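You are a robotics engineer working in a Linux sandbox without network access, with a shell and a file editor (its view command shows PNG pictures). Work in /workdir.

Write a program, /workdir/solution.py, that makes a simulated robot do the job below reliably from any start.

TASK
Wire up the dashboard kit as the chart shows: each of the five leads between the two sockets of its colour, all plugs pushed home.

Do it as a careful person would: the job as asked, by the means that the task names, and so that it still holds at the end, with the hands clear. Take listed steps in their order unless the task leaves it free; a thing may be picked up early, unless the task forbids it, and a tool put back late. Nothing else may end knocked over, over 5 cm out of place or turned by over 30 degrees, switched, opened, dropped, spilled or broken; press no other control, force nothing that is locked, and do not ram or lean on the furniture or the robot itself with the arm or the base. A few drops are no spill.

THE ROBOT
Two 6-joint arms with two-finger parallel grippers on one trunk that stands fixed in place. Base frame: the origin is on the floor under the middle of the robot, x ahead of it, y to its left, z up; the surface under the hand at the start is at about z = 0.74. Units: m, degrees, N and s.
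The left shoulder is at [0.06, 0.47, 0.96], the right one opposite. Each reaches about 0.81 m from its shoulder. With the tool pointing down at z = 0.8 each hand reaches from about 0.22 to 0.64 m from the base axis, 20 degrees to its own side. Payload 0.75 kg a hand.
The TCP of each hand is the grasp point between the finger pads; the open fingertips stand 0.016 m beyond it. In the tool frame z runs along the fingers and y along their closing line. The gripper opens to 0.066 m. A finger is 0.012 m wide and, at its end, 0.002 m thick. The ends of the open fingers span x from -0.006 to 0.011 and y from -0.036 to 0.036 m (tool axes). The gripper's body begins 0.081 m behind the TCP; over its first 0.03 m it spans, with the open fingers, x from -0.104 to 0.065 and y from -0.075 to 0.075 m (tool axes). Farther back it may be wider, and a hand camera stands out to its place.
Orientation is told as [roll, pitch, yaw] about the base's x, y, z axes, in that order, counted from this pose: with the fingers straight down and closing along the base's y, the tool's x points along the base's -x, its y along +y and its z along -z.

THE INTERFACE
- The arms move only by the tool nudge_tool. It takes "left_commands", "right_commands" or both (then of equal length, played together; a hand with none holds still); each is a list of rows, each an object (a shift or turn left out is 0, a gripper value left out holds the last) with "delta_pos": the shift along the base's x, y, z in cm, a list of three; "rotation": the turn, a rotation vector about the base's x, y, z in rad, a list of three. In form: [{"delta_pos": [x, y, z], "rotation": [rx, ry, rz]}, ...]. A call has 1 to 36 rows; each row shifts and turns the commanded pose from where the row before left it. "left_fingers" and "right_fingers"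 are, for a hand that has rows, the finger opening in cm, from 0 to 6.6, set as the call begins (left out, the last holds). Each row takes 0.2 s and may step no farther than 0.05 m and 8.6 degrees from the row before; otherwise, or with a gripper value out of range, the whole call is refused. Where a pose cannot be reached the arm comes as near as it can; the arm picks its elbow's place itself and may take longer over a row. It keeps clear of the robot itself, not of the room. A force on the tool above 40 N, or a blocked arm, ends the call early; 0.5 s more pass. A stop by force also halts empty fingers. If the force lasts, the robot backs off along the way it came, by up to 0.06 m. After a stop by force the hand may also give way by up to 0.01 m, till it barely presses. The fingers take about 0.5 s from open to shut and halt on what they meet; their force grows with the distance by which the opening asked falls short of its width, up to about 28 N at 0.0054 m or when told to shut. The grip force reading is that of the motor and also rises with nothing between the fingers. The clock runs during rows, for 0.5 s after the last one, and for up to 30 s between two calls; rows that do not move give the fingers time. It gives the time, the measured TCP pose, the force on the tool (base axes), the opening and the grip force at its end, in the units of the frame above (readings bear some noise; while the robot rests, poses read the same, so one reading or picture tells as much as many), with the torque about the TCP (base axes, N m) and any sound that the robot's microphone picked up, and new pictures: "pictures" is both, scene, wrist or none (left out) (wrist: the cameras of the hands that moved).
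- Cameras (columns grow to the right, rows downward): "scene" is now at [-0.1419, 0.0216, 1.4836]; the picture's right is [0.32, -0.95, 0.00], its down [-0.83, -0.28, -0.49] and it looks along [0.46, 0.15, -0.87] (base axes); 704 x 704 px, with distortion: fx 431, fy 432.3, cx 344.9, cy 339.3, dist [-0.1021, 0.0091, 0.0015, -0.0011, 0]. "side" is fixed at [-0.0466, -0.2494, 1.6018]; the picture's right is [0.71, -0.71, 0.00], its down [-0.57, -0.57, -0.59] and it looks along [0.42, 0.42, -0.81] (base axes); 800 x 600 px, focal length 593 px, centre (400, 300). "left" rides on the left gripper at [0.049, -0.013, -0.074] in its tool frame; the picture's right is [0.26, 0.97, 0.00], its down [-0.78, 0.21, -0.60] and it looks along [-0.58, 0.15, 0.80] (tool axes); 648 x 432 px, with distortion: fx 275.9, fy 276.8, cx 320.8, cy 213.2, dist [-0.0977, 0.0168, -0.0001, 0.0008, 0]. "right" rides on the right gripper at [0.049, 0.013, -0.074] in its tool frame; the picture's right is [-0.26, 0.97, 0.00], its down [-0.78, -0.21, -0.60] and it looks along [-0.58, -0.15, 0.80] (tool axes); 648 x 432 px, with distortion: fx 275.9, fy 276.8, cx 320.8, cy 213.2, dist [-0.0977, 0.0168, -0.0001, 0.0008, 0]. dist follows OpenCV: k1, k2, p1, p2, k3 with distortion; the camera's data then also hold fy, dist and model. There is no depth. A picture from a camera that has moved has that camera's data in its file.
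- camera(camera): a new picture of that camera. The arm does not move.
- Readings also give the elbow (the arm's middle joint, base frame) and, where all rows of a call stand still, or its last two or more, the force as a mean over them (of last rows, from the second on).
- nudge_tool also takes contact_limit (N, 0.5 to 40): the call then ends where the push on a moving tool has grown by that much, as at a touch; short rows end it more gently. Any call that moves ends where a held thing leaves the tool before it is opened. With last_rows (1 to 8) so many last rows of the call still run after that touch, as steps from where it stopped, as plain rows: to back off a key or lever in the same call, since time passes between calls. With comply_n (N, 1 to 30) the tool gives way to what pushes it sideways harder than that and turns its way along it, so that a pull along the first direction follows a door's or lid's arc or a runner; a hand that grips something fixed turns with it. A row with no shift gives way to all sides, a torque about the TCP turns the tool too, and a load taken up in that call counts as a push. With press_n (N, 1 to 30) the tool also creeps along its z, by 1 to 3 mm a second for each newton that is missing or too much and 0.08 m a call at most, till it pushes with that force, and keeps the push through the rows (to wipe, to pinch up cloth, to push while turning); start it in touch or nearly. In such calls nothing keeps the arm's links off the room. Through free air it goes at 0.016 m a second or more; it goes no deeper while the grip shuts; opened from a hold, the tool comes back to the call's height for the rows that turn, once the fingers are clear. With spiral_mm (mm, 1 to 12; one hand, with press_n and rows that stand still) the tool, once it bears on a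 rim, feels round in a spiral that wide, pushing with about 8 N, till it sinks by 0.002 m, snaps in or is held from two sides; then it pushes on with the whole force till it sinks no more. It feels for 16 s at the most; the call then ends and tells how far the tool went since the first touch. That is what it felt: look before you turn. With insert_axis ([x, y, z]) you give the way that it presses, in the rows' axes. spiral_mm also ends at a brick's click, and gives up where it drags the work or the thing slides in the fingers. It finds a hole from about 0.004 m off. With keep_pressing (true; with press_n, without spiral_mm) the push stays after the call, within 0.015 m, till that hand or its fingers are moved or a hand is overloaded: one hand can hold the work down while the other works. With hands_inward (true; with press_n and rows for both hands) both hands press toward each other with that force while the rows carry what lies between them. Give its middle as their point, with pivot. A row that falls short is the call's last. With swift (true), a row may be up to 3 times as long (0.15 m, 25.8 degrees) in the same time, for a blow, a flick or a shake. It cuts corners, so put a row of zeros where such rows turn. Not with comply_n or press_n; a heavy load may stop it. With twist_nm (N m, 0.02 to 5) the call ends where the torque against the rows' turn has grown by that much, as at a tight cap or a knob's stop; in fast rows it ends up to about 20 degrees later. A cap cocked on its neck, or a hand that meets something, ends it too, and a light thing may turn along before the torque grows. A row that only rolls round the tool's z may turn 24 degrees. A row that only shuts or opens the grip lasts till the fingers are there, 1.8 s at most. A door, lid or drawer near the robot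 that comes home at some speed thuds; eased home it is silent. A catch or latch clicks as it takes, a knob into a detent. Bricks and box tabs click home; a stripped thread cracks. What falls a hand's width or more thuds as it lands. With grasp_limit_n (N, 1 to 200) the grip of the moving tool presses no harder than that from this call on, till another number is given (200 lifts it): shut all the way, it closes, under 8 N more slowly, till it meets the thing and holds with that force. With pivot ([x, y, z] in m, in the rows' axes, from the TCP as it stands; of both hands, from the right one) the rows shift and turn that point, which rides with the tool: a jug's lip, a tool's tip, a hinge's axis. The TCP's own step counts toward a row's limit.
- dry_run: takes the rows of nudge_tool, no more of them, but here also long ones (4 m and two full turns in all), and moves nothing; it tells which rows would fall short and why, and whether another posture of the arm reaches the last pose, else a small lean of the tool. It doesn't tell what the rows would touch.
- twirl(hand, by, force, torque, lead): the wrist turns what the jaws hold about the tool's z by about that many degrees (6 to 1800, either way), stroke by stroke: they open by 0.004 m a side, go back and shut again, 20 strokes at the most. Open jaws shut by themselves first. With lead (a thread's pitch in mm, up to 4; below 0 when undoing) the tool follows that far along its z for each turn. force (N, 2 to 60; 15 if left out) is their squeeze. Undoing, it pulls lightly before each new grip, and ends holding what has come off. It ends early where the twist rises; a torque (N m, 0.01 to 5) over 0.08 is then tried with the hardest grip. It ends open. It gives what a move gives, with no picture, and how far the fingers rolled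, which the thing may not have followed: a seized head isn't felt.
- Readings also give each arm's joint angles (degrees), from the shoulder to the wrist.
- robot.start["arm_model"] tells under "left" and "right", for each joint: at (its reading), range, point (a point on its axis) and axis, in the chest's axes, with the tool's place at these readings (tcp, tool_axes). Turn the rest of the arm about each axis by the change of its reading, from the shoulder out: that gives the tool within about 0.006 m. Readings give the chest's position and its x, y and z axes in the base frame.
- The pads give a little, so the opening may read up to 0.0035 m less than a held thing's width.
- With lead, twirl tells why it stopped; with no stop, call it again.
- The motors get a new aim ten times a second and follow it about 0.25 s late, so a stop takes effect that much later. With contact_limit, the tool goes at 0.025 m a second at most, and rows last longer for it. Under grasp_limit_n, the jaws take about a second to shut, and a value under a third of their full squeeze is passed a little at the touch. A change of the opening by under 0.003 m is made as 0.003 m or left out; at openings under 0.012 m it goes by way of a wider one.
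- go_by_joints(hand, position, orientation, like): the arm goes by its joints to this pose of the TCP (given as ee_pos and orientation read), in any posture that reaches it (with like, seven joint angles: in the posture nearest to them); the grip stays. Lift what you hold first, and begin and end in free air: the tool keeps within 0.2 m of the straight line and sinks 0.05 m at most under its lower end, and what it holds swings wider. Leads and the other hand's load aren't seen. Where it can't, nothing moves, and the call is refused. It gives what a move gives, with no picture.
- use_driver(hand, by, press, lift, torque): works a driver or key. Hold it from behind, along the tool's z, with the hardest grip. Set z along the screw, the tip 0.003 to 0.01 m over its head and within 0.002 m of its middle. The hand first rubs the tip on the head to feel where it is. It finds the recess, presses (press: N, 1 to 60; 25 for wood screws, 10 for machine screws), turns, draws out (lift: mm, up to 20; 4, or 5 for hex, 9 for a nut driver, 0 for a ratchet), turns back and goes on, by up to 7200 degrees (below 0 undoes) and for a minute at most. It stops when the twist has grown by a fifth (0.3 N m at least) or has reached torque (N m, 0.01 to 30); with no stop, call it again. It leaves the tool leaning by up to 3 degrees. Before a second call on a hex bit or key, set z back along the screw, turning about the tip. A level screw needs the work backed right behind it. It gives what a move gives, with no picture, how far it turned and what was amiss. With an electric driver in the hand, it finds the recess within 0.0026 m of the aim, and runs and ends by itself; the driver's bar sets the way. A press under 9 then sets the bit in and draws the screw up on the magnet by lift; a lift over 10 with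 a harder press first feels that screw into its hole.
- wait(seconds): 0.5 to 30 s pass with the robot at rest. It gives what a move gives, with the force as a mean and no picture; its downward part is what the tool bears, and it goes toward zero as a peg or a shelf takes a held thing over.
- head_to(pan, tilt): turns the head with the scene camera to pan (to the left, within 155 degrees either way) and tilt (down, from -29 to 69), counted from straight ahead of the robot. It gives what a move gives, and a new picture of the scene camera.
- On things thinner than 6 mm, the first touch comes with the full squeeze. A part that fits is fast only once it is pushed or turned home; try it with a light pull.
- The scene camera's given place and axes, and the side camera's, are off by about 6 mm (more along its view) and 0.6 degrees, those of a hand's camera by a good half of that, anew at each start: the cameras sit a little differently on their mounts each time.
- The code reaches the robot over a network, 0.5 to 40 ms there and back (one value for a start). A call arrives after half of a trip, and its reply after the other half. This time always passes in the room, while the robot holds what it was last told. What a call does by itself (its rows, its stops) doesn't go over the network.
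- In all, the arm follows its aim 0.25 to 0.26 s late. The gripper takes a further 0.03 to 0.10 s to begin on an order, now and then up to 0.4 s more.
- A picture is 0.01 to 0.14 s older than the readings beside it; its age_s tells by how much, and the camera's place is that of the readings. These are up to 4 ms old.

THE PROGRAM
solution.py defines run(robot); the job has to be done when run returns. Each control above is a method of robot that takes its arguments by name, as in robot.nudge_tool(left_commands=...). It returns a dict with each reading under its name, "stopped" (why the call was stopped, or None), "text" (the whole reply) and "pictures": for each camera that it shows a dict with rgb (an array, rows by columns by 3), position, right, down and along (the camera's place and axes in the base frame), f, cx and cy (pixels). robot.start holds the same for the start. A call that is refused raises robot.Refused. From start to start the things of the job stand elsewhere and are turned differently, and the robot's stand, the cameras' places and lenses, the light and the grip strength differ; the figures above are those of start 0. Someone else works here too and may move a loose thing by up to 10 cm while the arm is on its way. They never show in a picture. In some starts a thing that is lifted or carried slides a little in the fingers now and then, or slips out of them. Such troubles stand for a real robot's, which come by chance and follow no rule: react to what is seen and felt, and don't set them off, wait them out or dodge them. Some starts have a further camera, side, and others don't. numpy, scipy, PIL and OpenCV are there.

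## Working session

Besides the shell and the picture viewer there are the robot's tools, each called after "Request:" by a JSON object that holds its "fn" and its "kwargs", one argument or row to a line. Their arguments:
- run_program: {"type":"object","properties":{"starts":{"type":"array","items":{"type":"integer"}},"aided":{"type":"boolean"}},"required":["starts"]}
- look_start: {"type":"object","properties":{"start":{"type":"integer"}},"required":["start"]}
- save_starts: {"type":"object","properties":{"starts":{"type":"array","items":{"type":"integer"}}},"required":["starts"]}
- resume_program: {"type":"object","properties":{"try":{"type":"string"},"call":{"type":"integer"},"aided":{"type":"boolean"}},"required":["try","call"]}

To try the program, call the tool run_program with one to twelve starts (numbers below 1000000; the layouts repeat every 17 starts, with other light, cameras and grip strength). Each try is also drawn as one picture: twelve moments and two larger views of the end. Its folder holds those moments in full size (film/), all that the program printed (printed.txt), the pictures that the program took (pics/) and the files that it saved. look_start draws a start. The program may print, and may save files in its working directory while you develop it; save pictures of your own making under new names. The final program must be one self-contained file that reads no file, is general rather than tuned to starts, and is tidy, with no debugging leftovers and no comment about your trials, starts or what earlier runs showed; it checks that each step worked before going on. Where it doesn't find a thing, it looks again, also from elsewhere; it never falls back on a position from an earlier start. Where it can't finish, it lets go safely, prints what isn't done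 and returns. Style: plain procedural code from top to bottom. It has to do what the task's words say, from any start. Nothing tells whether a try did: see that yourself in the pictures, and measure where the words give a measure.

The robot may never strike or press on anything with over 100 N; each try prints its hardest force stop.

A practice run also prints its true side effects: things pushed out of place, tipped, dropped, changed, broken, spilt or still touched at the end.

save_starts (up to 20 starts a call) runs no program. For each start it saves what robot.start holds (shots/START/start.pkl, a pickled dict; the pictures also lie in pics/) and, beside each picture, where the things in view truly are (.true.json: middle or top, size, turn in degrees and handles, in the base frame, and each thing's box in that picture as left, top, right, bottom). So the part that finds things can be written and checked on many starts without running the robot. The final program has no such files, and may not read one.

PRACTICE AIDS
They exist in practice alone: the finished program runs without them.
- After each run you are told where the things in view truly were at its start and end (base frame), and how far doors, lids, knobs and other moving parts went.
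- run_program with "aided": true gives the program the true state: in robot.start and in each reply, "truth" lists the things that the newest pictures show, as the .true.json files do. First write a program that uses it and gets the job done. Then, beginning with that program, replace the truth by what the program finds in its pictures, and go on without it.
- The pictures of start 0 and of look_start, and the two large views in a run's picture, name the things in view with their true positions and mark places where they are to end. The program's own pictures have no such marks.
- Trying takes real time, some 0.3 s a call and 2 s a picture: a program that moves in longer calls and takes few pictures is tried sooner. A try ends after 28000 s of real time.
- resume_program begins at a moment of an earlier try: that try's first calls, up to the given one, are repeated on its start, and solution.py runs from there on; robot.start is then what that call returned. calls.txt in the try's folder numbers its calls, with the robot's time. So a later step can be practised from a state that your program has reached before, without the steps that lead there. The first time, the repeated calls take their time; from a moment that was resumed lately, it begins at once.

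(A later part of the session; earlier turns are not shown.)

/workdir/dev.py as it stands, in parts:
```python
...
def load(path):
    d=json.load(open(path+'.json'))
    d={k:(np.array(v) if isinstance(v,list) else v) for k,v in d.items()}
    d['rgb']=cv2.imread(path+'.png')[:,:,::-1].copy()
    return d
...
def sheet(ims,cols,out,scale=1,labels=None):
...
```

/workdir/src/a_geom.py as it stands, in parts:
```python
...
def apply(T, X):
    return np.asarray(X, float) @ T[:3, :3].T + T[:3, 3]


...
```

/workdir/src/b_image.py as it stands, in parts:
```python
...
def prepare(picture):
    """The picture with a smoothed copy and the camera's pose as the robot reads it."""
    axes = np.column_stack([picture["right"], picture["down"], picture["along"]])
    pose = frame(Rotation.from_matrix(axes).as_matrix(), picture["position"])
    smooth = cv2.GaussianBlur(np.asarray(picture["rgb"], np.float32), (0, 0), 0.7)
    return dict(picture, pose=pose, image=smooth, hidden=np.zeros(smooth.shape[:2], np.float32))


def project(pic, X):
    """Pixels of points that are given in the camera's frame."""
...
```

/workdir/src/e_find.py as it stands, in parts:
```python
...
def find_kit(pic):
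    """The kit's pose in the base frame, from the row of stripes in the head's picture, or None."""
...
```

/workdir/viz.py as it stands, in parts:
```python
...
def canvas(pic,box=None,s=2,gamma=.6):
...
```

View /workdir/start0/pics/000_scene.png

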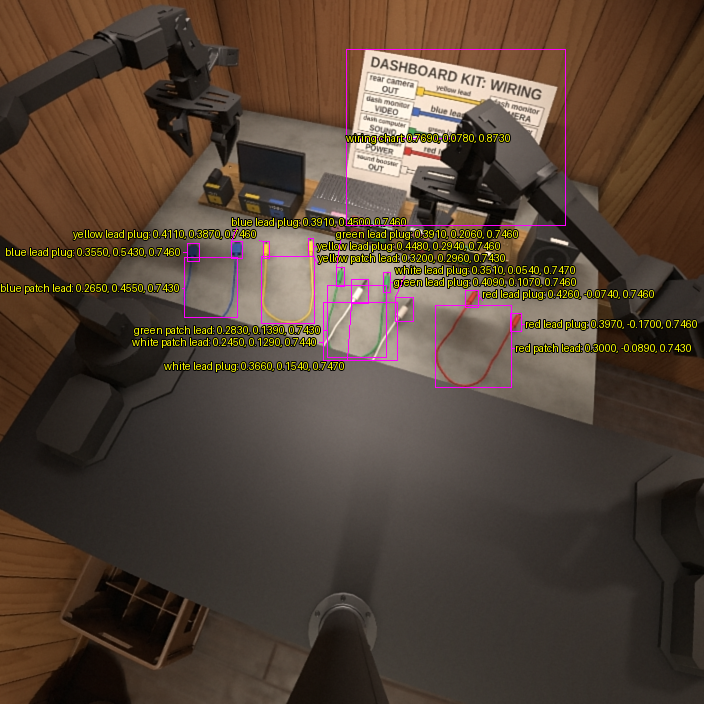

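```bash
cd /workdir && cat solution.py | head -80; cat t8.py viz.py dev.py; ls runs/006_start11 runs/006_start11/pics | head -80; cat shots/0/pics/000_scene.true.json | head -c 3000
```

```text
import numpy as np, pickle, time
from scipy.spatial.transform import Rotation as Rot
R0=np.diag([-1.,1,-1])
LOG=[]
def pose(r,h):
    return np.array(r[h+'_ee_pos']),Rot.from_euler('xyz',r[h+'_orientation'],degrees=True).as_matrix()@R0
def ori(yaw,tilt,roll=0):
    return Rot.from_euler('xyz',[roll,-tilt,yaw],degrees=True).as_matrix()@R0
J=[0,1,3,4,5,6]
def fk(m,q,chest=(0,0,0.96),jac=False):
    R=np.eye(3);t=np.zeros(3);ax=[];pt=[]
    for k,i in enumerate(J):
        a=np.array(m['axis'][i]);a=a/np.linalg.norm(a);p=np.array(m['point'][i])
        ax.append(R@a);pt.append(R@p+t)
        Q=Rot.from_rotvec(a*np.radians(q[k]-m['at'][i])).as_matrix()
        t=t+R@(p-Q@p);R=R@Q
    P=R@np.array(m['tcp'])+t;T=R@np.array(m['tool_axes']).T
    if jac: return P+chest,T,np.array([np.r_[np.cross(a,P-p),a] for a,p in zip(ax,pt)]).T
    return P+chest,T
def ik(m,p,R,q):
    q=np.array(q,float)
    for _ in range(100):
        P,T,Jm=fk(m,q,jac=True)
        e=np.r_[p-P,Rot.from_matrix(R@T.T).as_rotvec()]
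        if np.abs(e).max()<1e-6:break
        d=np.linalg.solve(Jm.T@Jm+1e-5*np.eye(6),Jm.T@e);d*=min(1,0.2/np.abs(d).max());q+=np.degrees(d)
    return q,np.abs(e).max()
def run(robot):
    st=robot.start
    cmd={h:pose(st,h) for h in('left','right')}
    def log(name,r,**kw):
        LOG.append((name,dict({k:(v if k!='pictures' else {c:{a:b for a,b in p.items() if a!='rgb'} for c,p in v.items()}) for k,v in r.items()},**kw)))
        pickle.dump(LOG,open('log.pkl','wb'))
    def go(h,p,R,hold=0,**kw):
        p0,Q=cmd[h];d=np.array(p)-p0;w=Rot.from_matrix(R@Q.T).as_rotvec()
        n=int(max(1,np.ceil(np.linalg.norm(d)/0.03),np.ceil(np.linalg.norm(w)/0.1)))
        r=robot.nudge_tool(**{h+'_commands':[{'delta_pos':list(d*100/n),'rotation':list(w/n)}]*n+[{}]*hold},**kw)
        cmd[h]=(np.array(p),R)
        pm,Rm=pose(r,h)
        if r['stopped'] and 'measured one' in r['stopped']: cmd[h]=(pm,Rm)
        print(file=open("out.txt","a"),*[h,np.round(p,4),'err',np.round((pm-p)*1000,1),np.round(Rot.from_matrix(Rm@R.T).as_rotvec(degrees=True),1),r[h+'_wrist_force'],r['time'],r['stopped'],r[h+'_joint angles'],r[h+"_finger_gap"]])
        log('go',r,hand=h,cmd=(np.array(p),R))
        return r
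    log('start',st)
    go('right',[0.33,-0.35,0.97],ori(0,10))
    h='left';m=st['arm_model'][h];rng=np.random.default_rng(0)
    go(h,[0.44,0.33,0.83],ori(0,10),left_fingers=0)
    r=go(h,[0.45,0.33,0.80],ori(0,10))
    q=ik(m,*cmd[h],np.array(r['left_joint angles'])[J])[0]
    for j in range(6):
        st_=[.25,.3,.25,.25,.25,.25][j];n=[5,12,9,5,6,5][j]
        for d in [1]*n+[-1]*(n+n//2)+[1]*(n//2):
            q[j]+=d*st_*(-1 if j==1 else 1);go(h,*fk(m,q));LOG[-1][1]['tag']=('sweep',j)
    # push on the computer's face and on the table
    for name,p0,d in (('x',[0.475,0.27,0.80],[1,0,0]),('z',[0.46,0.33,0.775],[0,0,-1])):
        go(h,np.array(p0)+[-.02,0,0.01],ori(0,10))
        for s in list(range(0,50,5))+list(range(50,-1,-10)):
            r=go(h,np.array(p0)+np.array(d)*s/1000,ori(0,10),hold=3);LOG[-1][1]['tag']=('push',name)
            if np.linalg.norm(r['left_wrist_force'])>31:break
        go(h,np.array(p0)+[-.02,0,0.01],ori(0,10))
    log('end',r)
from lib import *
st=pickle.load(open('shots/0/start.pkl','rb'))
for h in('left','right'):
    arm=new_arm(st,h);arm['base']=frame(t=(-.5,-.2,-.74))
    for s in SOCKETS:
        txt=''
        for tilt,roll in((10,0),(20,0),(30,0),(20,15*(1 if h=='right' else -1))):
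            G=frame(euler(roll,0,0),[0,s['y'],SOCKET_HEIGHT])@grip_pose('red',tilt)
            q,l=joints_for(arm,G,np.radians([np.degrees(np.arctan2(-(s['y']+.2-(.47 if h=='left' else -.47)),.42))*(1 if h=='left' else -1),30,95,0,45,0]))
            txt+=' | %s'%np.degrees(q).round().astype(int) if l<1e-3 else ' | -'
        print(h,s['colour'],s['y'],txt)
import numpy as np, cv2, dev
def canvas(pic,box=None,s=2,gamma=.6):
    i=((np.asarray(pic['rgb'])/255.)**gamma*255).astype(np.uint8)
    if box is None: box=(0,0,i.shape[1],i.shape[0])
    x0,y0,x1,y1=[int(v) for v in box]
    M=np.array([[s,0,-(x0-.5)*s-.5],[0,s,-(y0-.5)*s-.5]],float)
    im=cv2.warpAffine(i,M,(int((x1-x0)*s),int((y1-y0)*s)),flags=cv2.INTER_CUBIC)
    def dots(uv,c=(0,255,0),r=1):
        c=np.broadcast_to(np.array(c),(len(uv),3))
        for p,k in zip(uv,c):
            q=M[:,:2]@p+M[:,2]
            if abs(q).max()<5000: cv2.circle(im,(int(q[0]*16),int(q[1]*16)),int(r*16),tuple(int(v) for v in k),-1,cv2.LINE_AA,4)
    return im,dots
def rg(m): 
    m=np.clip(m,0,1)[:,None];return (1-m)*[255,0,0]+m*[0,255,0]
import numpy as np, cv2, json, pickle, glob, os
from scipy.spatial.transform import Rotation as Rot
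np.set_printoptions(precision=4,suppress=True,linewidth=200)
def load(path):
    d=json.load(open(path+'.json'))
    d={k:(np.array(v) if isinstance(v,list) else v) for k,v in d.items()}
    d['rgb']=cv2.imread(path+'.png')[:,:,::-1].copy()
    return d
def KD(p):
    return np.array([[p['f'],0,p['cx']],[0,p.get('fy',p['f']),p['cy']],[0,0,1.]]),np.array(p.get('dist',np.zeros(5)),float)
def Rc(p): return np.array([p['right'],p['down'],p['along']]).T
def rays(p,uv):
    K,D=KD(p)
    n=cv2.undistortPointsIter(np.array(uv,float).reshape(-1,1,2),K,D,None,None,(3,30,1e-9)).reshape(-1,2)
    return np.c_[n,np.ones(len(n))]@Rc(p).T
def onz(p,uv,z):
    r=rays(p,uv); return p['position']+r*((z-p['position'][2])/r[:,2])[:,None]
def proj(p,X):
    K,D=KD(p)
    Xc=(np.array(X,float).reshape(-1,3)-p['position'])@Rc(p)
    return cv2.projectPoints(Xc,np.zeros(3),np.zeros(3),K,D)[0].reshape(-1,2)
def tri(obs):
    A=np.zeros((3,3));b=np.zeros(3)
    for p,uv in obs:
        r=rays(p,uv)[0];r/=np.linalg.norm(r);M=np.eye(3)-np.outer(r,r);A+=M;b+=M@p['position']
    return np.linalg.solve(A,b)
def sheet(ims,cols,out,scale=1,labels=None):
    ims=[cv2.resize(i,None,fx=scale,fy=scale,interpolation=cv2.INTER_CUBIC if scale>1 else cv2.INTER_AREA) for i in ims]
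    h=max(i.shape[0] for i in ims);w=max(i.shape[1] for i in ims)
    rows=(len(ims)+cols-1)//cols
    S=np.zeros((rows*h,cols*w,3),np.uint8)
    for k,i in enumerate(ims):
        i=np.ascontiguousarray(i)
        if labels: cv2.putText(i,str(labels[k]),(4,16),0,0.5,(0,255,255),1)
        S[k//cols*h:k//cols*h+i.shape[0],k%cols*w:k%cols*w+i.shape[1]]=i
    cv2.imwrite(out,S[:,:,::-1])
R0=np.diag([-1.,1,-1])
def ori(yaw,tilt,roll=0):
    return Rot.from_euler('xyz',[roll,-tilt,yaw],degrees=True).as_matrix()@R0
def pose(r,h):
    return np.array(r[h+'_ee_pos']),Rot.from_euler('xyz',r[h+'_orientation'],degrees=True).as_matrix()@R0
J=[0,1,3,4,5,6]
def fk(m,q,chest=(0,0,0.96),jac=False):
    R=np.eye(3);t=np.zeros(3);ax=[];pt=[]
    for k,i in enumerate(J):
        a=np.array(m['axis'][i]);a=a/np.linalg.norm(a);p=np.array(m['point'][i])
        ax.append(R@a);pt.append(R@p+t)
        Q=Rot.from_rotvec(a*np.radians(q[k]-m['at'][i])).as_matrix()
        t=t+R@(p-Q@p);R=R@Q
    P=R@np.array(m['tcp'])+t;T=R@np.array(m['tool_axes']).T
    if jac: return P+chest,T,np.array([np.r_[np.cross(a,P-p),a] for a,p in zip(ax,pt)]).T
    return P+chest,T
def ik(m,p,R,q):
    q=np.array(q,float)
    for _ in range(100):
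        P,T,Jm=fk(m,q,jac=True)
        e=np.r_[p-P,Rot.from_matrix(R@T.T).as_rotvec()]
        if np.abs(e).max()<1e-6:break
        d=np.linalg.solve(Jm.T@Jm+1e-5*np.eye(6),Jm.T@e);d*=min(1,0.2/np.abs(d).max());q+=np.degrees(d)
    return q,np.abs(e).max()
runs/006_start11:
calls.txt
film
film.png
log.pkl
out.txt
pics
printed.txt
solution.py

runs/006_start11/pics:
000_left.json
000_left.png
000_right.json
000_right.png
000_scene.json
000_scene.png
000_side.json
000_side.png
{"time_s": 0.0, "things": [{"name": "yellow patch lead", "centre": [0.32, 0.296, 0.743], "corners": [[0.257, 0.312, 0.742], [0.276, 0.238, 0.742], [0.426, 0.285, 0.746], [0.388, 0.378, 0.746]], "top_z": 0.746, "box": [261, 256, 314, 323]}, {"name": "yellow lead plug", "centre": [0.411, 0.387, 0.746], "size": [0.012, 0.012, 0.052], "yaw": -68.0, "tilt": 90, "foot_top_z": [0.74, 0.752], "box": [263, 241, 269, 258]}, {"name": "yellow lead plug", "centre": [0.448, 0.294, 0.746], "size": [0.012, 0.012, 0.052], "yaw": -68.0, "tilt": 90, "foot_top_z": [0.74, 0.752], "box": [308, 238, 313, 256]}, {"name": "blue patch lead", "centre": [0.265, 0.455, 0.743], "corners": [[0.193, 0.461, 0.742], [0.213, 0.404, 0.742], [0.371, 0.442, 0.746], [0.335, 0.535, 0.746]], "top_z": 0.746, "box": [184, 257, 237, 317]}, {"name": "blue lead plug", "centre": [0.355, 0.543, 0.746], "size": [0.021, 0.012, 0.047], "yaw": -69.0, "tilt": 90, "foot_top_z": [0.74, 0.752], "box": [187, 243, 199, 261]}, {"name": "blue lead plug", "centre": [0.391, 0.45, 0.746], "size": [0.021, 0.012, 0.047], "yaw": -69.0, "tilt": 90, "foot_top_z": [0.74, 0.752], "box": [231, 241, 242, 258]}, {"name": "green patch lead", "centre": [0.283, 0.139, 0.743], "corners": [[0.218, 0.163, 0.742], [0.235, 0.093, 0.742], [0.386, 0.103, 0.746], [0.368, 0.203, 0.746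]], "top_z": 0.746, "box": [327, 285, 386, 357]}, {"name": "green lead plug", "centre": [0.391, 0.206, 0.746], "size": [0.012, 0.012, 0.052], "yaw": -83.0, "tilt": 90, "foot_top_z": [0.74, 0.752], "box": [336, 267, 344, 286]}, {"name": "green lead plug", "centre": [0.409, 0.107, 0.746], "size": [0.012, 0.012, 0.052], "yaw": -81.0, "tilt": 90, "foot_top_z": [0.74, 0.752], "box": [383, 272, 390, 292]}, {"name": "red patch lead", "centre": [0.3, -0.089, 0.743], "corners": [[0.229, -0.102, 0.742], [0.377, -0.164, 0.746], [0.405, -0.068, 0.746], [0.256, -0.037, 0.742]], "top_z": 0.746, "box": [435, 305, 511, 387]}, {"name": "red lead plug", "centre": [0.426, -0.074, 0.746], "size": [0.012, 0.012, 0.048], "yaw": -106.0, "tilt": 90, "foot_top_z": [0.74, 0.752], "box": [465, 290, 478, 307]}, {"name": "red lead plug", "centre": [0.397, -0.17, 0.746], "size": [0.012, 0.012, 0.048], "yaw": -106.0, "tilt": 90, "foot_top_z": [0.74, 0.752], "box": [510, 313, 521, 331]}, {"name": "white patch lead", "centre": [0.245, 0.129, 0.744], "corners": [[0.193, 0.101, 0.742], [0.32, 0.063, 0.747], [0.335, 0.16, 0.747], [0.199, 0.173, 0.745]], "top_z": 0.747, "box": [323, 302, 397, 360]}, {"name": "white lead plug", "centre": [0.366, 0.154, 0.747], "size": [0.014, 0.014, 0.068], "yaw": -100.0, "tilt": 90, "foot_top_z": [0.739, 0.755], "box": [351, 279, 368, 303]}, {"name": "white lead plug", "centre": [0.351, 0.054, 0.747], "size": [0.014, 0.014, 0.068], "yaw": -106.0, "tilt": 90, "foot_top_z": [0.74, 0.754], "box": [395, 297, 413, 321]}, {"name": "wiring chart", "centre": [0.769, 0.078, 0.873], "size": [0.42, 0.193, 0.265], "yaw": -90.0, "tilt": 0, "foot_top_z": [0.74, 1.005
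```

```bash
cd /workdir && tail -32 runs/006_start11/out.txt; ls runs/005_start11/pics | head -60; cat runs/005_start11/out.txt | tail -40
```

```text
left [0.45 0.33 0.8 ] err [-4.8  1.1 -5.9] [ 0.2  0.5 -0.4] [1.2, -1.3, -1.8] 84.8 None [21.6, 23.6, 0.0, 113.5, -6.5, 34.3, 26.4] 0.0
left [0.45 0.33 0.8 ] err [-5.8  2.6 -6. ] [0.6 0.8 0.1] [1.8, -0.7, -1.7] 85.5 None [21.6, 23.6, 0.0, 113.5, -6.9, 34.8, 27.5] 0.0
left [0.45 0.33 0.8 ] err [-5.7  2.6 -6. ] [ 0.6  0.7 -0.2] [1.9, -0.6, -0.9] 86.2 None [21.6, 23.6, 0.0, 113.5, -7.0, 34.8, 27.5] 0.0
left [0.45 0.33 0.8 ] err [-5.7  2.6 -5.9] [ 0.7  0.7 -0.4] [1.8, -1.0, -0.7] 87.0 None [21.6, 23.6, 0.0, 113.5, -7.0, 34.8, 27.5] 0.0
left [0.45 0.33 0.8 ] err [-5.6  2.4 -5.8] [ 0.8  0.6 -0. ] [-0.2, 0.8, -2.0] 87.7 None [21.7, 23.6, 0.0, 113.5, -7.3, 34.7, 28.5] 0.0
left [0.45 0.33 0.8 ] err [-5.5  2.3 -5.7] [0.8 0.6 0.2] [0.2, 0.8, -1.9] 88.4 None [21.7, 23.6, 0.0, 113.5, -7.3, 34.7, 28.5] 0.0
left [0.45 0.33 0.8 ] err [-5.6  1.7 -5.5] [ 0.6  0.7 -0.2] [-1.1, 1.1, -1.8] 89.1 None [21.7, 23.6, 0.0, 113.5, -7.0, 34.8, 27.7] 0.0
left [0.45 0.33 0.8 ] err [-5.5  1.7 -5.4] [0.6 0.7 0.1] [-0.8, -0.2, -1.1] 89.8 None [21.7, 23.6, 0.0, 113.4, -6.9, 34.8, 27.7] 0.0
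left [0.45 0.33 0.8 ] err [-5.   1.7 -5.3] [0.5 0.5 0.2] [2.4, -0.9, -1.1] 90.5 None [21.7, 23.6, 0.0, 113.4, -7.0, 34.6, 27.6] 0.0
left [0.45 0.33 0.8 ] err [-5.   1.7 -5.3] [ 0.4  0.6 -0.1] [-0.8, -1.4, -1.0] 91.3 None [21.6, 23.6, 0.0, 113.4, -6.7, 34.6, 26.7] 0.0
left [0.45 0.33 0.8 ] err [-4.9  1.8 -5.3] [0.4 0.6 0.1] [-0.5, -1.1, -0.8] 92.0 None [21.6, 23.6, 0.0, 113.4, -6.7, 34.6, 26.7] 0.0
left [0.45 0.33 0.8 ] err [-5.1  1.3 -5.3] [ 0.2  0.7 -0.2] [-1.3, 1.0, -0.5] 92.7 None [21.6, 23.6, 0.0, 113.4, -6.3, 34.6, 25.9] 0.0
left [0.45 0.33 0.8 ] err [-5.   1.4 -5.2] [ 0.3  0.7 -0.4] [-0.1, 0.6, -0.5] 93.4 None [21.6, 23.6, 0.0, 113.4, -6.3, 34.6, 25.8] 0.0
left [0.45 0.33 0.8 ] err [-3.8  1.3 -5.1] [ 0.3  0.4 -0.1] [3.1, -1.2, -0.9] 94.1 None [21.6, 23.5, 0.0, 113.4, -6.7, 34.4, 26.6] 0.0
left [0.455 0.27  0.81 ] err [-4.5  2.9 -1.2] [-0.  -0.4 -0.1] [-5.7, 2.9, 1.0] 95.2 None [29.1, 25.4, 0.0, 106.5, -7.9, 39.3, 34.7] 0.0
left [0.475 0.27  0.8  ] err [-4.8 -0.2 -0.2] [ 0.1 -0.5 -0.1] [-4.9, 3.4, 1.0] 96.6 None [28.2, 29.1, 0.0, 101.9, -7.8, 40.0, 33.6] 0.0
left [0.48 0.27 0.8 ] err [-5.6 -0.5  0.2] [ 0.1 -0.5 -0.1] [-5.6, 2.6, 0.4] 97.9 None [28.0, 29.6, 0.0, 100.9, -7.6, 40.6, 33.2] 0.0
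left [0.485 0.27  0.8  ] err [-5.4 -0.5 -0.1] [ 0.2 -0.4 -0.2] [-5.5, 3.4, 0.7] 99.2 None [27.6, 30.3, 0.0, 99.6, -7.5, 41.2, 32.6] 0.0
left [0.49 0.27 0.8 ] err [-4.7 -0.5  0.2] [ 0.1 -0.5 -0.2] [-5.5, 2.4, 0.6] 100.5 None [27.3, 31.0, 0.0, 98.3, -7.3, 41.7, 32.2] 0.0
left [0.495 0.27  0.8  ] err [-6.5  0.5  0.2] [ 0.2 -0.3 -0.1] [-7.6, 3.5, 1.6] 101.8 None [27.0, 31.5, 0.0, 97.3, -7.1, 42.3, 31.7] 0.0
left [0.5  0.27 0.8 ] err [-11.2   0.5   0. ] [ 0.6  0.6 -0.5] [-21.4, 7.9, 10.1] 103.2 None [26.9, 31.9, 0.0, 96.4, -6.7, 43.7, 30.9] 0.0
left [0.505 0.27  0.8  ] err [-16.1   0.5   0. ] [ 0.9  1.5 -0.7] [-32.1, 11.4, 15.7] 104.5 None [26.9, 32.4, 0.0, 95.4, -6.4, 45.2, 30.3] 0.0
left [0.455 0.27  0.81 ] err [ -4.9   1.9 -12.6] [ 1.   1.4 -0. ] [6.9, -2.8, -2.0] 105.4 None [29.2, 27.7, 0.0, 104.9, -7.8, 40.6, 34.7] 0.0
left [0.44  0.33  0.785] err [-6.8  0.  -9.1] [ 0.9  1.3 -0.2] [5.3, -2.8, -3.8] 106.5 None [22.6, 25.3, 0.0, 115.5, -7.8, 31.8, 28.7] 0.0
left [0.46  0.33  0.775] err [-6.3  0.4  1.8] [ 0.2 -0.2 -0.2] [-5.6, 2.4, 0.9] 107.8 None [21.4, 26.9, 0.0, 112.3, -7.3, 31.5, 27.1] 0.0
left [0.46 0.33 0.77] err [-6.6  0.5  1.7] [ 0.2 -0.  -0.2] [-3.4, 0.9, 2.8] 109.2 None [21.3, 27.7, 0.0, 112.2, -7.3, 31.2, 27.1] 0.0
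left [0.46  0.33  0.765] err [-6.4  1.   1. ] [ 0.2  0.1 -0.2] [-4.6, 0.9, 2.1] 110.5 None [21.2, 28.6, 0.0, 112.2, -7.4, 30.4, 27.1] 0.0
left [0.46 0.33 0.76] err [-5.8  1.1  1.1] [ 0.2  0.1 -0.3] [-3.6, 1.0, 1.9] 111.8 None [21.2, 29.3, 0.0, 112.1, -7.5, 29.6, 27.1] 0.0
left [0.46  0.33  0.755] err [-5.1  0.9  2.9] [ 0.2 -0.1 -0.3] [-7.2, 2.6, 8.5] 113.1 None [21.2, 29.8, 0.0, 112.1, -7.7, 29.0, 27.3] 0.0
left [0.46 0.33 0.75] err [-4.8  0.9  7.7] [ 0.2 -0.1 -0.3] [-13.3, 4.4, 20.9] 114.4 None [21.2, 29.9, 0.0, 112.0, -7.8, 29.0, 27.4] 0.0
left [0.46  0.33  0.745] err [-4.7  0.9 12.5] [ 0.2 -0.2 -0.3] [-21.0, 7.1, 32.6] 115.7 None [21.2, 29.9, 0.0, 112.0, -7.9, 28.9, 27.5] 0.0
left [0.44  0.33  0.785] err [ -2.9   2.  -11.2] [ 0.6  0.7 -0.2] [5.2, -1.6, -4.4] 116.7 None [22.1, 25.7, 0.0, 115.4, -7.8, 30.8, 28.2] 0.0
000_left.json
000_left.png
000_right.json
000_right.png
000_scene.json
000_scene.png
000_side.json
000_side.png
009_left.json
009_left.png
010_left.json
010_left.png
011_left.json
011_left.png
012_left.json
012_left.png
013_left.json
013_left.png
014_left.json
014_left.png
015_left.json
015_left.png
017_left.json
017_left.png
018_left.json
018_left.png
019_left.json
019_left.png
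026_left.json
026_left.png
028_left.json
028_left.png
029_left.json
029_left.png
030_left.json
030_left.png
031_left.json
031_left.png
032_left.json
032_left.png
034_left.json
034_left.png
036_left.json
036_left.png
037_left.json
037_left.png
038_left.json
038_left.png
045_left.json
045_left.png
047_left.json
047_left.png
048_left.json
048_left.png
049_left.json
049_left.png
050_left.json
050_left.png
051_left.json
051_left.png
left [0.428 0.515 0.838] err [10.6  7.5 -2.2] [-0.4 -0.2  0.6] [6.4, 1.4, -2.2] 38.1 None [-10.4, 14.1, 0.0, 118.9, 7.6, 38.2, -31.4] 0.0397
left [0.428 0.515 0.753] err [13.6  6.3 16.7] [-0.1 -2.4  0.2] [-5.2, 1.3, 19.9] 39.2 None [-10.2, 23.5, 0.0, 121.7, 11.9, 23.9, -36.4] 0.0397
left [0.428 0.515 0.753] err [15.2  5.5 16.5] [-0.  -2.9  0.3] [0.4, 0.6, 11.7] 41.0 None [-10.0, 23.6, 0.0, 121.7, 12.4, 23.3, -36.7] 0.0
left [0.428 0.515 0.808] err [ 4.3  3.6 -6.9] [-0.5 -0.1  0.2] [-1.2, -0.4, -4.2] 41.9 None [-10.0, 18.2, 0.0, 121.5, 9.1, 31.7, -33.2] 0.0
left [0.42   0.3949 0.81  ] err [ 5.7  7.8 -1.8] [ 1.  -0.4  0.6] [-1.4, 1.4, -2.1] 43.4 None [12.2, 16.2, 0.0, 123.0, -6.3, 31.1, 17.7] 0.0
left [0.44   0.3949 0.785 ] err [5.8 6.6 7.2] [ 0.9 -1.4  0.7] [-4.5, 1.1, 2.5] 44.3 None [11.7, 20.8, 0.0, 119.5, -6.7, 28.8, 17.8] 0.0
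left [0.4791 0.2728 0.814 ] err [7.3 8.6 6. ] [ 1.3 -1.7  0.4] [-6.0, 3.4, 1.3] 45.8 None [27.5, 28.6, 0.0, 98.1, -12.1, 45.5, 49.7] 0.0
left [0.5183 0.1507 0.843 ] err [-25.1 110.9 -23.4] [ 6.   4.  -4.5] [-10.1, 6.1, 13.5] 47.0 stopped in row 4 (left hand): the force on the tool passed its limit at 51 N (the readings are from after the stop); the commanded pose is now the measured one [30.4, 35.6, 0.0, 85.2, -13.1, 60.2, 59.9] 0.0
left [0.5323 0.1395 0.8486] err [-39.5 116.5 -30.4] [ 1.3  2.4 -0.7] [5.6, -4.8, -0.2] 48.1 stopped in row 4 (left hand): the force on the tool passed its limit at 41 N (the readings are from after the stop); the commanded pose is now the measured one [30.9, 37.6, 0.0, 81.7, -12.4, 64.3, 58.6] 0.0
left [0.5319 0.1339 0.8472] err [-37.4 117.8 -28. ] [2.9 3.4 2.1] [1.9, -3.1, 6.9] 49.2 stopped in row 3 (left hand): the force on the tool passed its limit at 44 N (the readings are from after the stop); the commanded pose is now the measured one [31.4, 41.3, 0.0, 74.9, -12.2, 72.2, 59.6] 0.0
left [0.5336 0.1296 0.8482] err [-38.3 116.2 -28.9] [2.6 2.9 1.9] [4.2, -4.7, 6.3] 50.3 stopped in row 3 (left hand): the force on the tool passed its limit at 45 N (the readings are from after the stop); the commanded pose is now the measured one [32.1, 45.2, 0.0, 68.3, -12.1, 79.4, 60.7] 0.0
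left [0.5741 0.2314 0.8407] err [ 1.5 -0.8  6.5] [-0.2 -0.7  0.1] [-1.2, 0.4, 0.5] 73.8 None [29.1, 69.2, 0.0, 15.2, -12.5, 105.0, 52.3] 0.0301
left [0.5541 0.2314 0.9007] err [  1.    2.4 -23.2] [ 1.2  1.9 -0.1] [12.3, -6.9, -2.2] 74.9 None [29.8, 60.7, 0.0, 26.7, -12.4, 105.0, 52.9] 0.0301
left [0.447 0.103 0.838] err [ -0.3   5.5 -20.8] [2.2 1.7 0.5] [7.2, -7.3, -3.1] 76.7 None [46.0, 41.9, 0.0, 73.5, -8.9, 61.1, 53.3] 0.04
left [0.447 0.103 0.753] err [2.1 1.2 5.8] [0.2 0.  0. ] [-2.9, 1.6, 12.2] 77.8 None [46.1, 47.2, 0.0, 76.1, -9.9, 50.8, 54.9] 0.0394
left [0.447 0.103 0.753] err [ 2.1 -1.7  5.6] [-0.3 -0.5  0. ] [0.7, -4.5, 10.3] 79.6 None [46.3, 47.2, 0.0, 76.2, -10.1, 49.9, 55.3] 0.0106
left [0.447 0.103 0.808] err [ -4.5   7.3 -23.7] [2.1 1.5 0.1] [1.1, -1.2, -3.4] 80.5 None [46.3, 44.2, 0.0, 76.2, -9.6, 56.0, 54.2] 0.0106
left [0.42   0.1549 0.81  ] err [ -2.6   3.1 -16.3] [1.7 1.5 0.3] [5.3, -5.3, -2.9] 81.4 None [44.1, 34.4, 0.0, 93.0, -9.5, 48.1, 50.3] 0.0106
left [0.44   0.1549 0.785 ] err [-3.6  3.8 -0.4] [0.7 0.5 0.1] [-4.7, 4.8, 1.3] 82.3 None [42.4, 36.8, 0.0, 90.8, -9.5, 46.3, 48.7] 0.0106
left [0.4743 0.1478 0.788 ] err [-2.   3.  -1.1] [0.3 0.1 0.4] [-6.7, 4.0, 1.7] 83.2 None [40.2, 41.3, 0.0, 81.4, -8.5, 50.1, 44.6] 0.0106
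left [0.4727 0.1487 0.788 ] err [ 0.1  1.9 -1.2] [0.3 0.1 0.4] [-2.3, 1.1, 1.8] 84.0 None [40.2, 41.4, 0.0, 81.2, -8.5, 50.2, 44.6] 0.0106
left [0.47   0.1506 0.789 ] err [-0.7  3.  -5.9] [0.7 0.6 0.4] [3.3, -2.5, 0.4] 84.7 None [40.2, 41.4, 0.0, 82.0, -8.5, 50.1, 44.6] 0.0106
left [0.4713 0.1495 0.793 ] err [-2.7  4.8 -9.9] [0.9 0.8 0.5] [-3.7, 1.9, 0.1] 85.4 None [40.2, 41.4, 0.0, 82.0, -8.5, 50.4, 44.6] 0.0106
left [0.4736 0.1474 0.797 ] err [-3.1  5.4 -9.4] [1.1 0.9 0.2] [-3.6, 4.0, -1.7] 86.2 None [40.2, 41.4, 0.0, 81.0, -8.4, 51.5, 44.1] 0.0106
left [0.4901 0.1488 0.8083] err [0.1 0.2 0. ] [0. 0. 0.] [1.6, -2.3, 2.5] 101.5 None [38.0, 45.4, 0.0, 68.2, -3.7, 64.6, 37.3] 0.0294
left [0.4701 0.1488 0.8683] err [  4.    0.9 -13.9] [ 0.5  0.4 -0.1] [7.3, -6.3, -1.6] 102.6 None [39.0, 39.4, 0.0, 70.1, -3.7, 69.4, 38.0] 0.0298
left [0.35 0.4  0.9 ] err [ 3.  -3.8  4.3] [-0.3  0.4 -0. ] [5.7, -1.7, -0.2] 105.1 None [14.8, -5.0, 0.0, 127.4, -1.2, 53.1, 15.3] 0.0298
right [ 0.3675 -0.0453  0.834 ] err [-1.8 -5.5  3.1] [0.  0.1 0.8] [-4.0, -8.6, 0.8] 108.1 None [61.3, 38.7, 0.0, 77.4, -22.2, 62.4, 90.6] 0.04
right [ 0.3675 -0.0453  0.749 ] err [ 0.1 -3.5  9.6] [ 0.4 -0.2  0.7] [0.4, 2.1, 3.2] 109.2 None [61.2, 47.1, 0.0, 78.4, -24.7, 53.4, 95.3] 0.0398
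right [ 0.3675 -0.0453  0.749 ] err [ 0.7 -2.9  9.6] [ 0.6 -0.4  0.6] [-0.9, -0.9, 6.5] 110.9 None [61.3, 47.2, 0.0, 78.3, -25.0, 53.2, 95.6] 0.0126
right [ 0.3675 -0.0453  0.804 ] err [ -3.4 -10.6 -16.8] [-1.8  0.7  0.5] [2.6, 1.5, -2.8] 111.8 None [61.3, 43.9, 0.0, 78.3, -23.5, 58.7, 92.9] 0.0126
right [ 0.42   -0.0901  0.81  ] err [ -4.8  -5.2 -11.2] [-1.5  1.4  0.4] [5.9, 8.2, -3.3] 113.1 None [52.5, 38.1, 0.0, 86.6, -21.5, 46.8, 65.4] 0.0126
right [ 0.44   -0.0901  0.785 ] err [-4.4 -5.3  5.8] [-0.4  0.6  0.5] [-5.0, -6.0, -0.3] 114.0 None [50.5, 40.4, 0.0, 84.3, -21.4, 44.9, 63.8] 0.0126
right [ 0.461  -0.0772  0.782 ] err [-4.8 -4.4  5.1] [-0.   0.4  0.6] [-5.8, -6.8, 0.5] 114.8 None [49.7, 44.5, 0.0, 77.0, -20.1, 47.2, 61.3] 0.0126
right [ 0.4621 -0.0793  0.782 ] err [-3.8 -3.3  4.7] [-0.   0.4  0.5] [-6.2, -5.3, 1.4] 115.5 None [49.4, 44.7, 0.0, 76.7, -20.0, 47.3, 61.0] 0.0126
right [ 0.4611 -0.0794  0.783 ] err [-2.5 -3.3  3.7] [-0.   0.4  0.5] [-2.4, -3.1, 1.3] 116.2 None [49.4, 44.7, 0.0, 76.7, -20.0, 47.3, 61.0] 0.0126
right [ 0.4592 -0.0795  0.784 ] err [-0.9 -3.   2.6] [-0.   0.5  0.5] [1.7, 2.2, 0.3] 117.0 None [49.4, 44.7, 0.0, 76.6, -20.0, 47.3, 61.1] 0.0126
right [ 0.4582 -0.0806  0.785 ] err [-1.3 -3.3 -0.3] [-0.2  0.7  0.4] [3.2, 4.0, 0.4] 117.7 None [49.4, 44.8, 0.0, 77.0, -20.0, 47.3, 61.2] 0.0126
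right [ 0.4814 -0.0849  0.7847] err [ 0.2  0.2 -0.1] [0.1 0.  0. ] [3.1, 2.6, 0.0] 124.4 None [47.1, 48.1, 0.0, 70.1, -17.4, 50.6, 55.4] 0.0296
right [ 0.4614 -0.0849  0.8447] err [  1.6  -0.5 -13.7] [-0.3  0.5 -0.1] [6.6, 7.3, -2.3] 125.5 None [48.5, 41.5, 0.0, 72.8, -16.6, 55.3, 55.4] 0.0296
```

View /workdir/runs/005_start11/film.png

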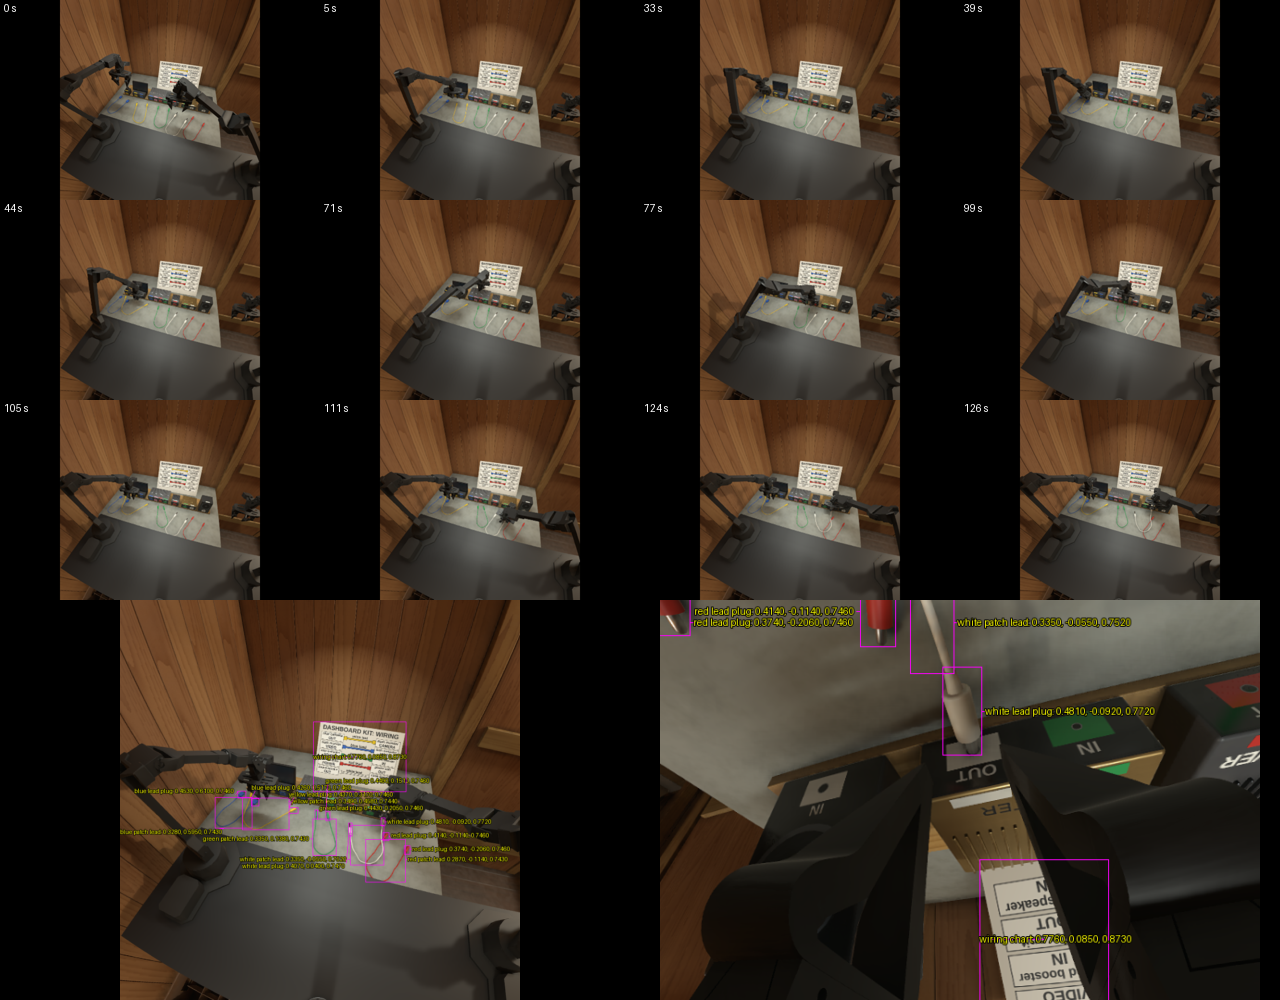

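```bash
cd /workdir && python -c "
import json
for t in json.load(open('shots/0/pics/000_scene.true.json'))['things']:
    if 'lead' not in t['name']: print(t)
"; cat runs/005_start11/printed.txt | tail -20 | cut -c1-600; cat > tmp/kitview.py <<'E'
from lib import *
import glob
p=prepare(dev.load('shots/0/pics/000_side'))
st=pickle.load(open('shots/0/start.pkl','rb'))
print(st['pictures'].keys())
ims=[]
for f in ['shots/3/pics/000_scene','shots/0/pics/000_side']:
    p=prepare(dev.load(f));K=find_kit(p);print(K[:3,3],p['kit_match'])
    uv=project(p,apply(p['kit'],[[0,.42,0],[0,-.47,0],[.1,.42,.2],[.1,-.47,.2]]))
    b=(*(uv.min(0)-10),*(uv.max(0)+10))
    im,dots=viz.canvas(p,b,3)
    def wire(lo,hi,c):
        B=box(lo,hi)
        for i in range(8):
            for j in range(i):
                if (B[i]!=B[j]).sum()==1: dots(project(p,apply(p['kit'],np.linspace(B[i],B[j],25))),c,.8)
    wire((0,-442,0),(80,-352,144),(0,255,0));wire((30,140,0),(50,306,190),(0,255,255));wire((-10,-460,0),(110,400,12),(255,0,255))
    ims.append(im)
dev.sheet(ims,1,'tmp/k.png')
E
PYTHONPATH=. python tmp/kitview.py
```

```text
{'name': 'wiring chart', 'centre': [0.769, 0.078, 0.873], 'size': [0.42, 0.193, 0.265], 'yaw': -90.0, 'tilt': 0, 'foot_top_z': [0.74, 1.005], 'box': [346, 49, 565, 225]}Traceback (most recent call last):
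  File "/workdir/tmp/kitview.py", line 1, in <module>
    from lib import *
  File "/workdir/lib.py", line 2, in <module>
    import dev,viz
  File "/workdir/dev.py", line 1, in <module>
    import numpy as np, cv2, json, pickle, glob, os
ModuleNotFoundError: No module named 'cv2'
```

View /workdir/tmp/k.png

```text
The path /workdir/tmp/k.png does not exist. Please provide a valid path.
```

```bash
cd /workdir && echo $PYTHONPATH; cat > py <<'E'
#!/bin/bash
cd /workdir; PYTHONPATH=/workdir:$PYTHONPATH exec python "$@"
E
chmod +x py; ./py tmp/kitview.py
```

```text
dict_keys(['scene', 'right', 'left', 'side'])
[0.5  0.2  0.74] 0.6893370092102659
[0.5  0.2  0.74] 0.44668737261332786
```

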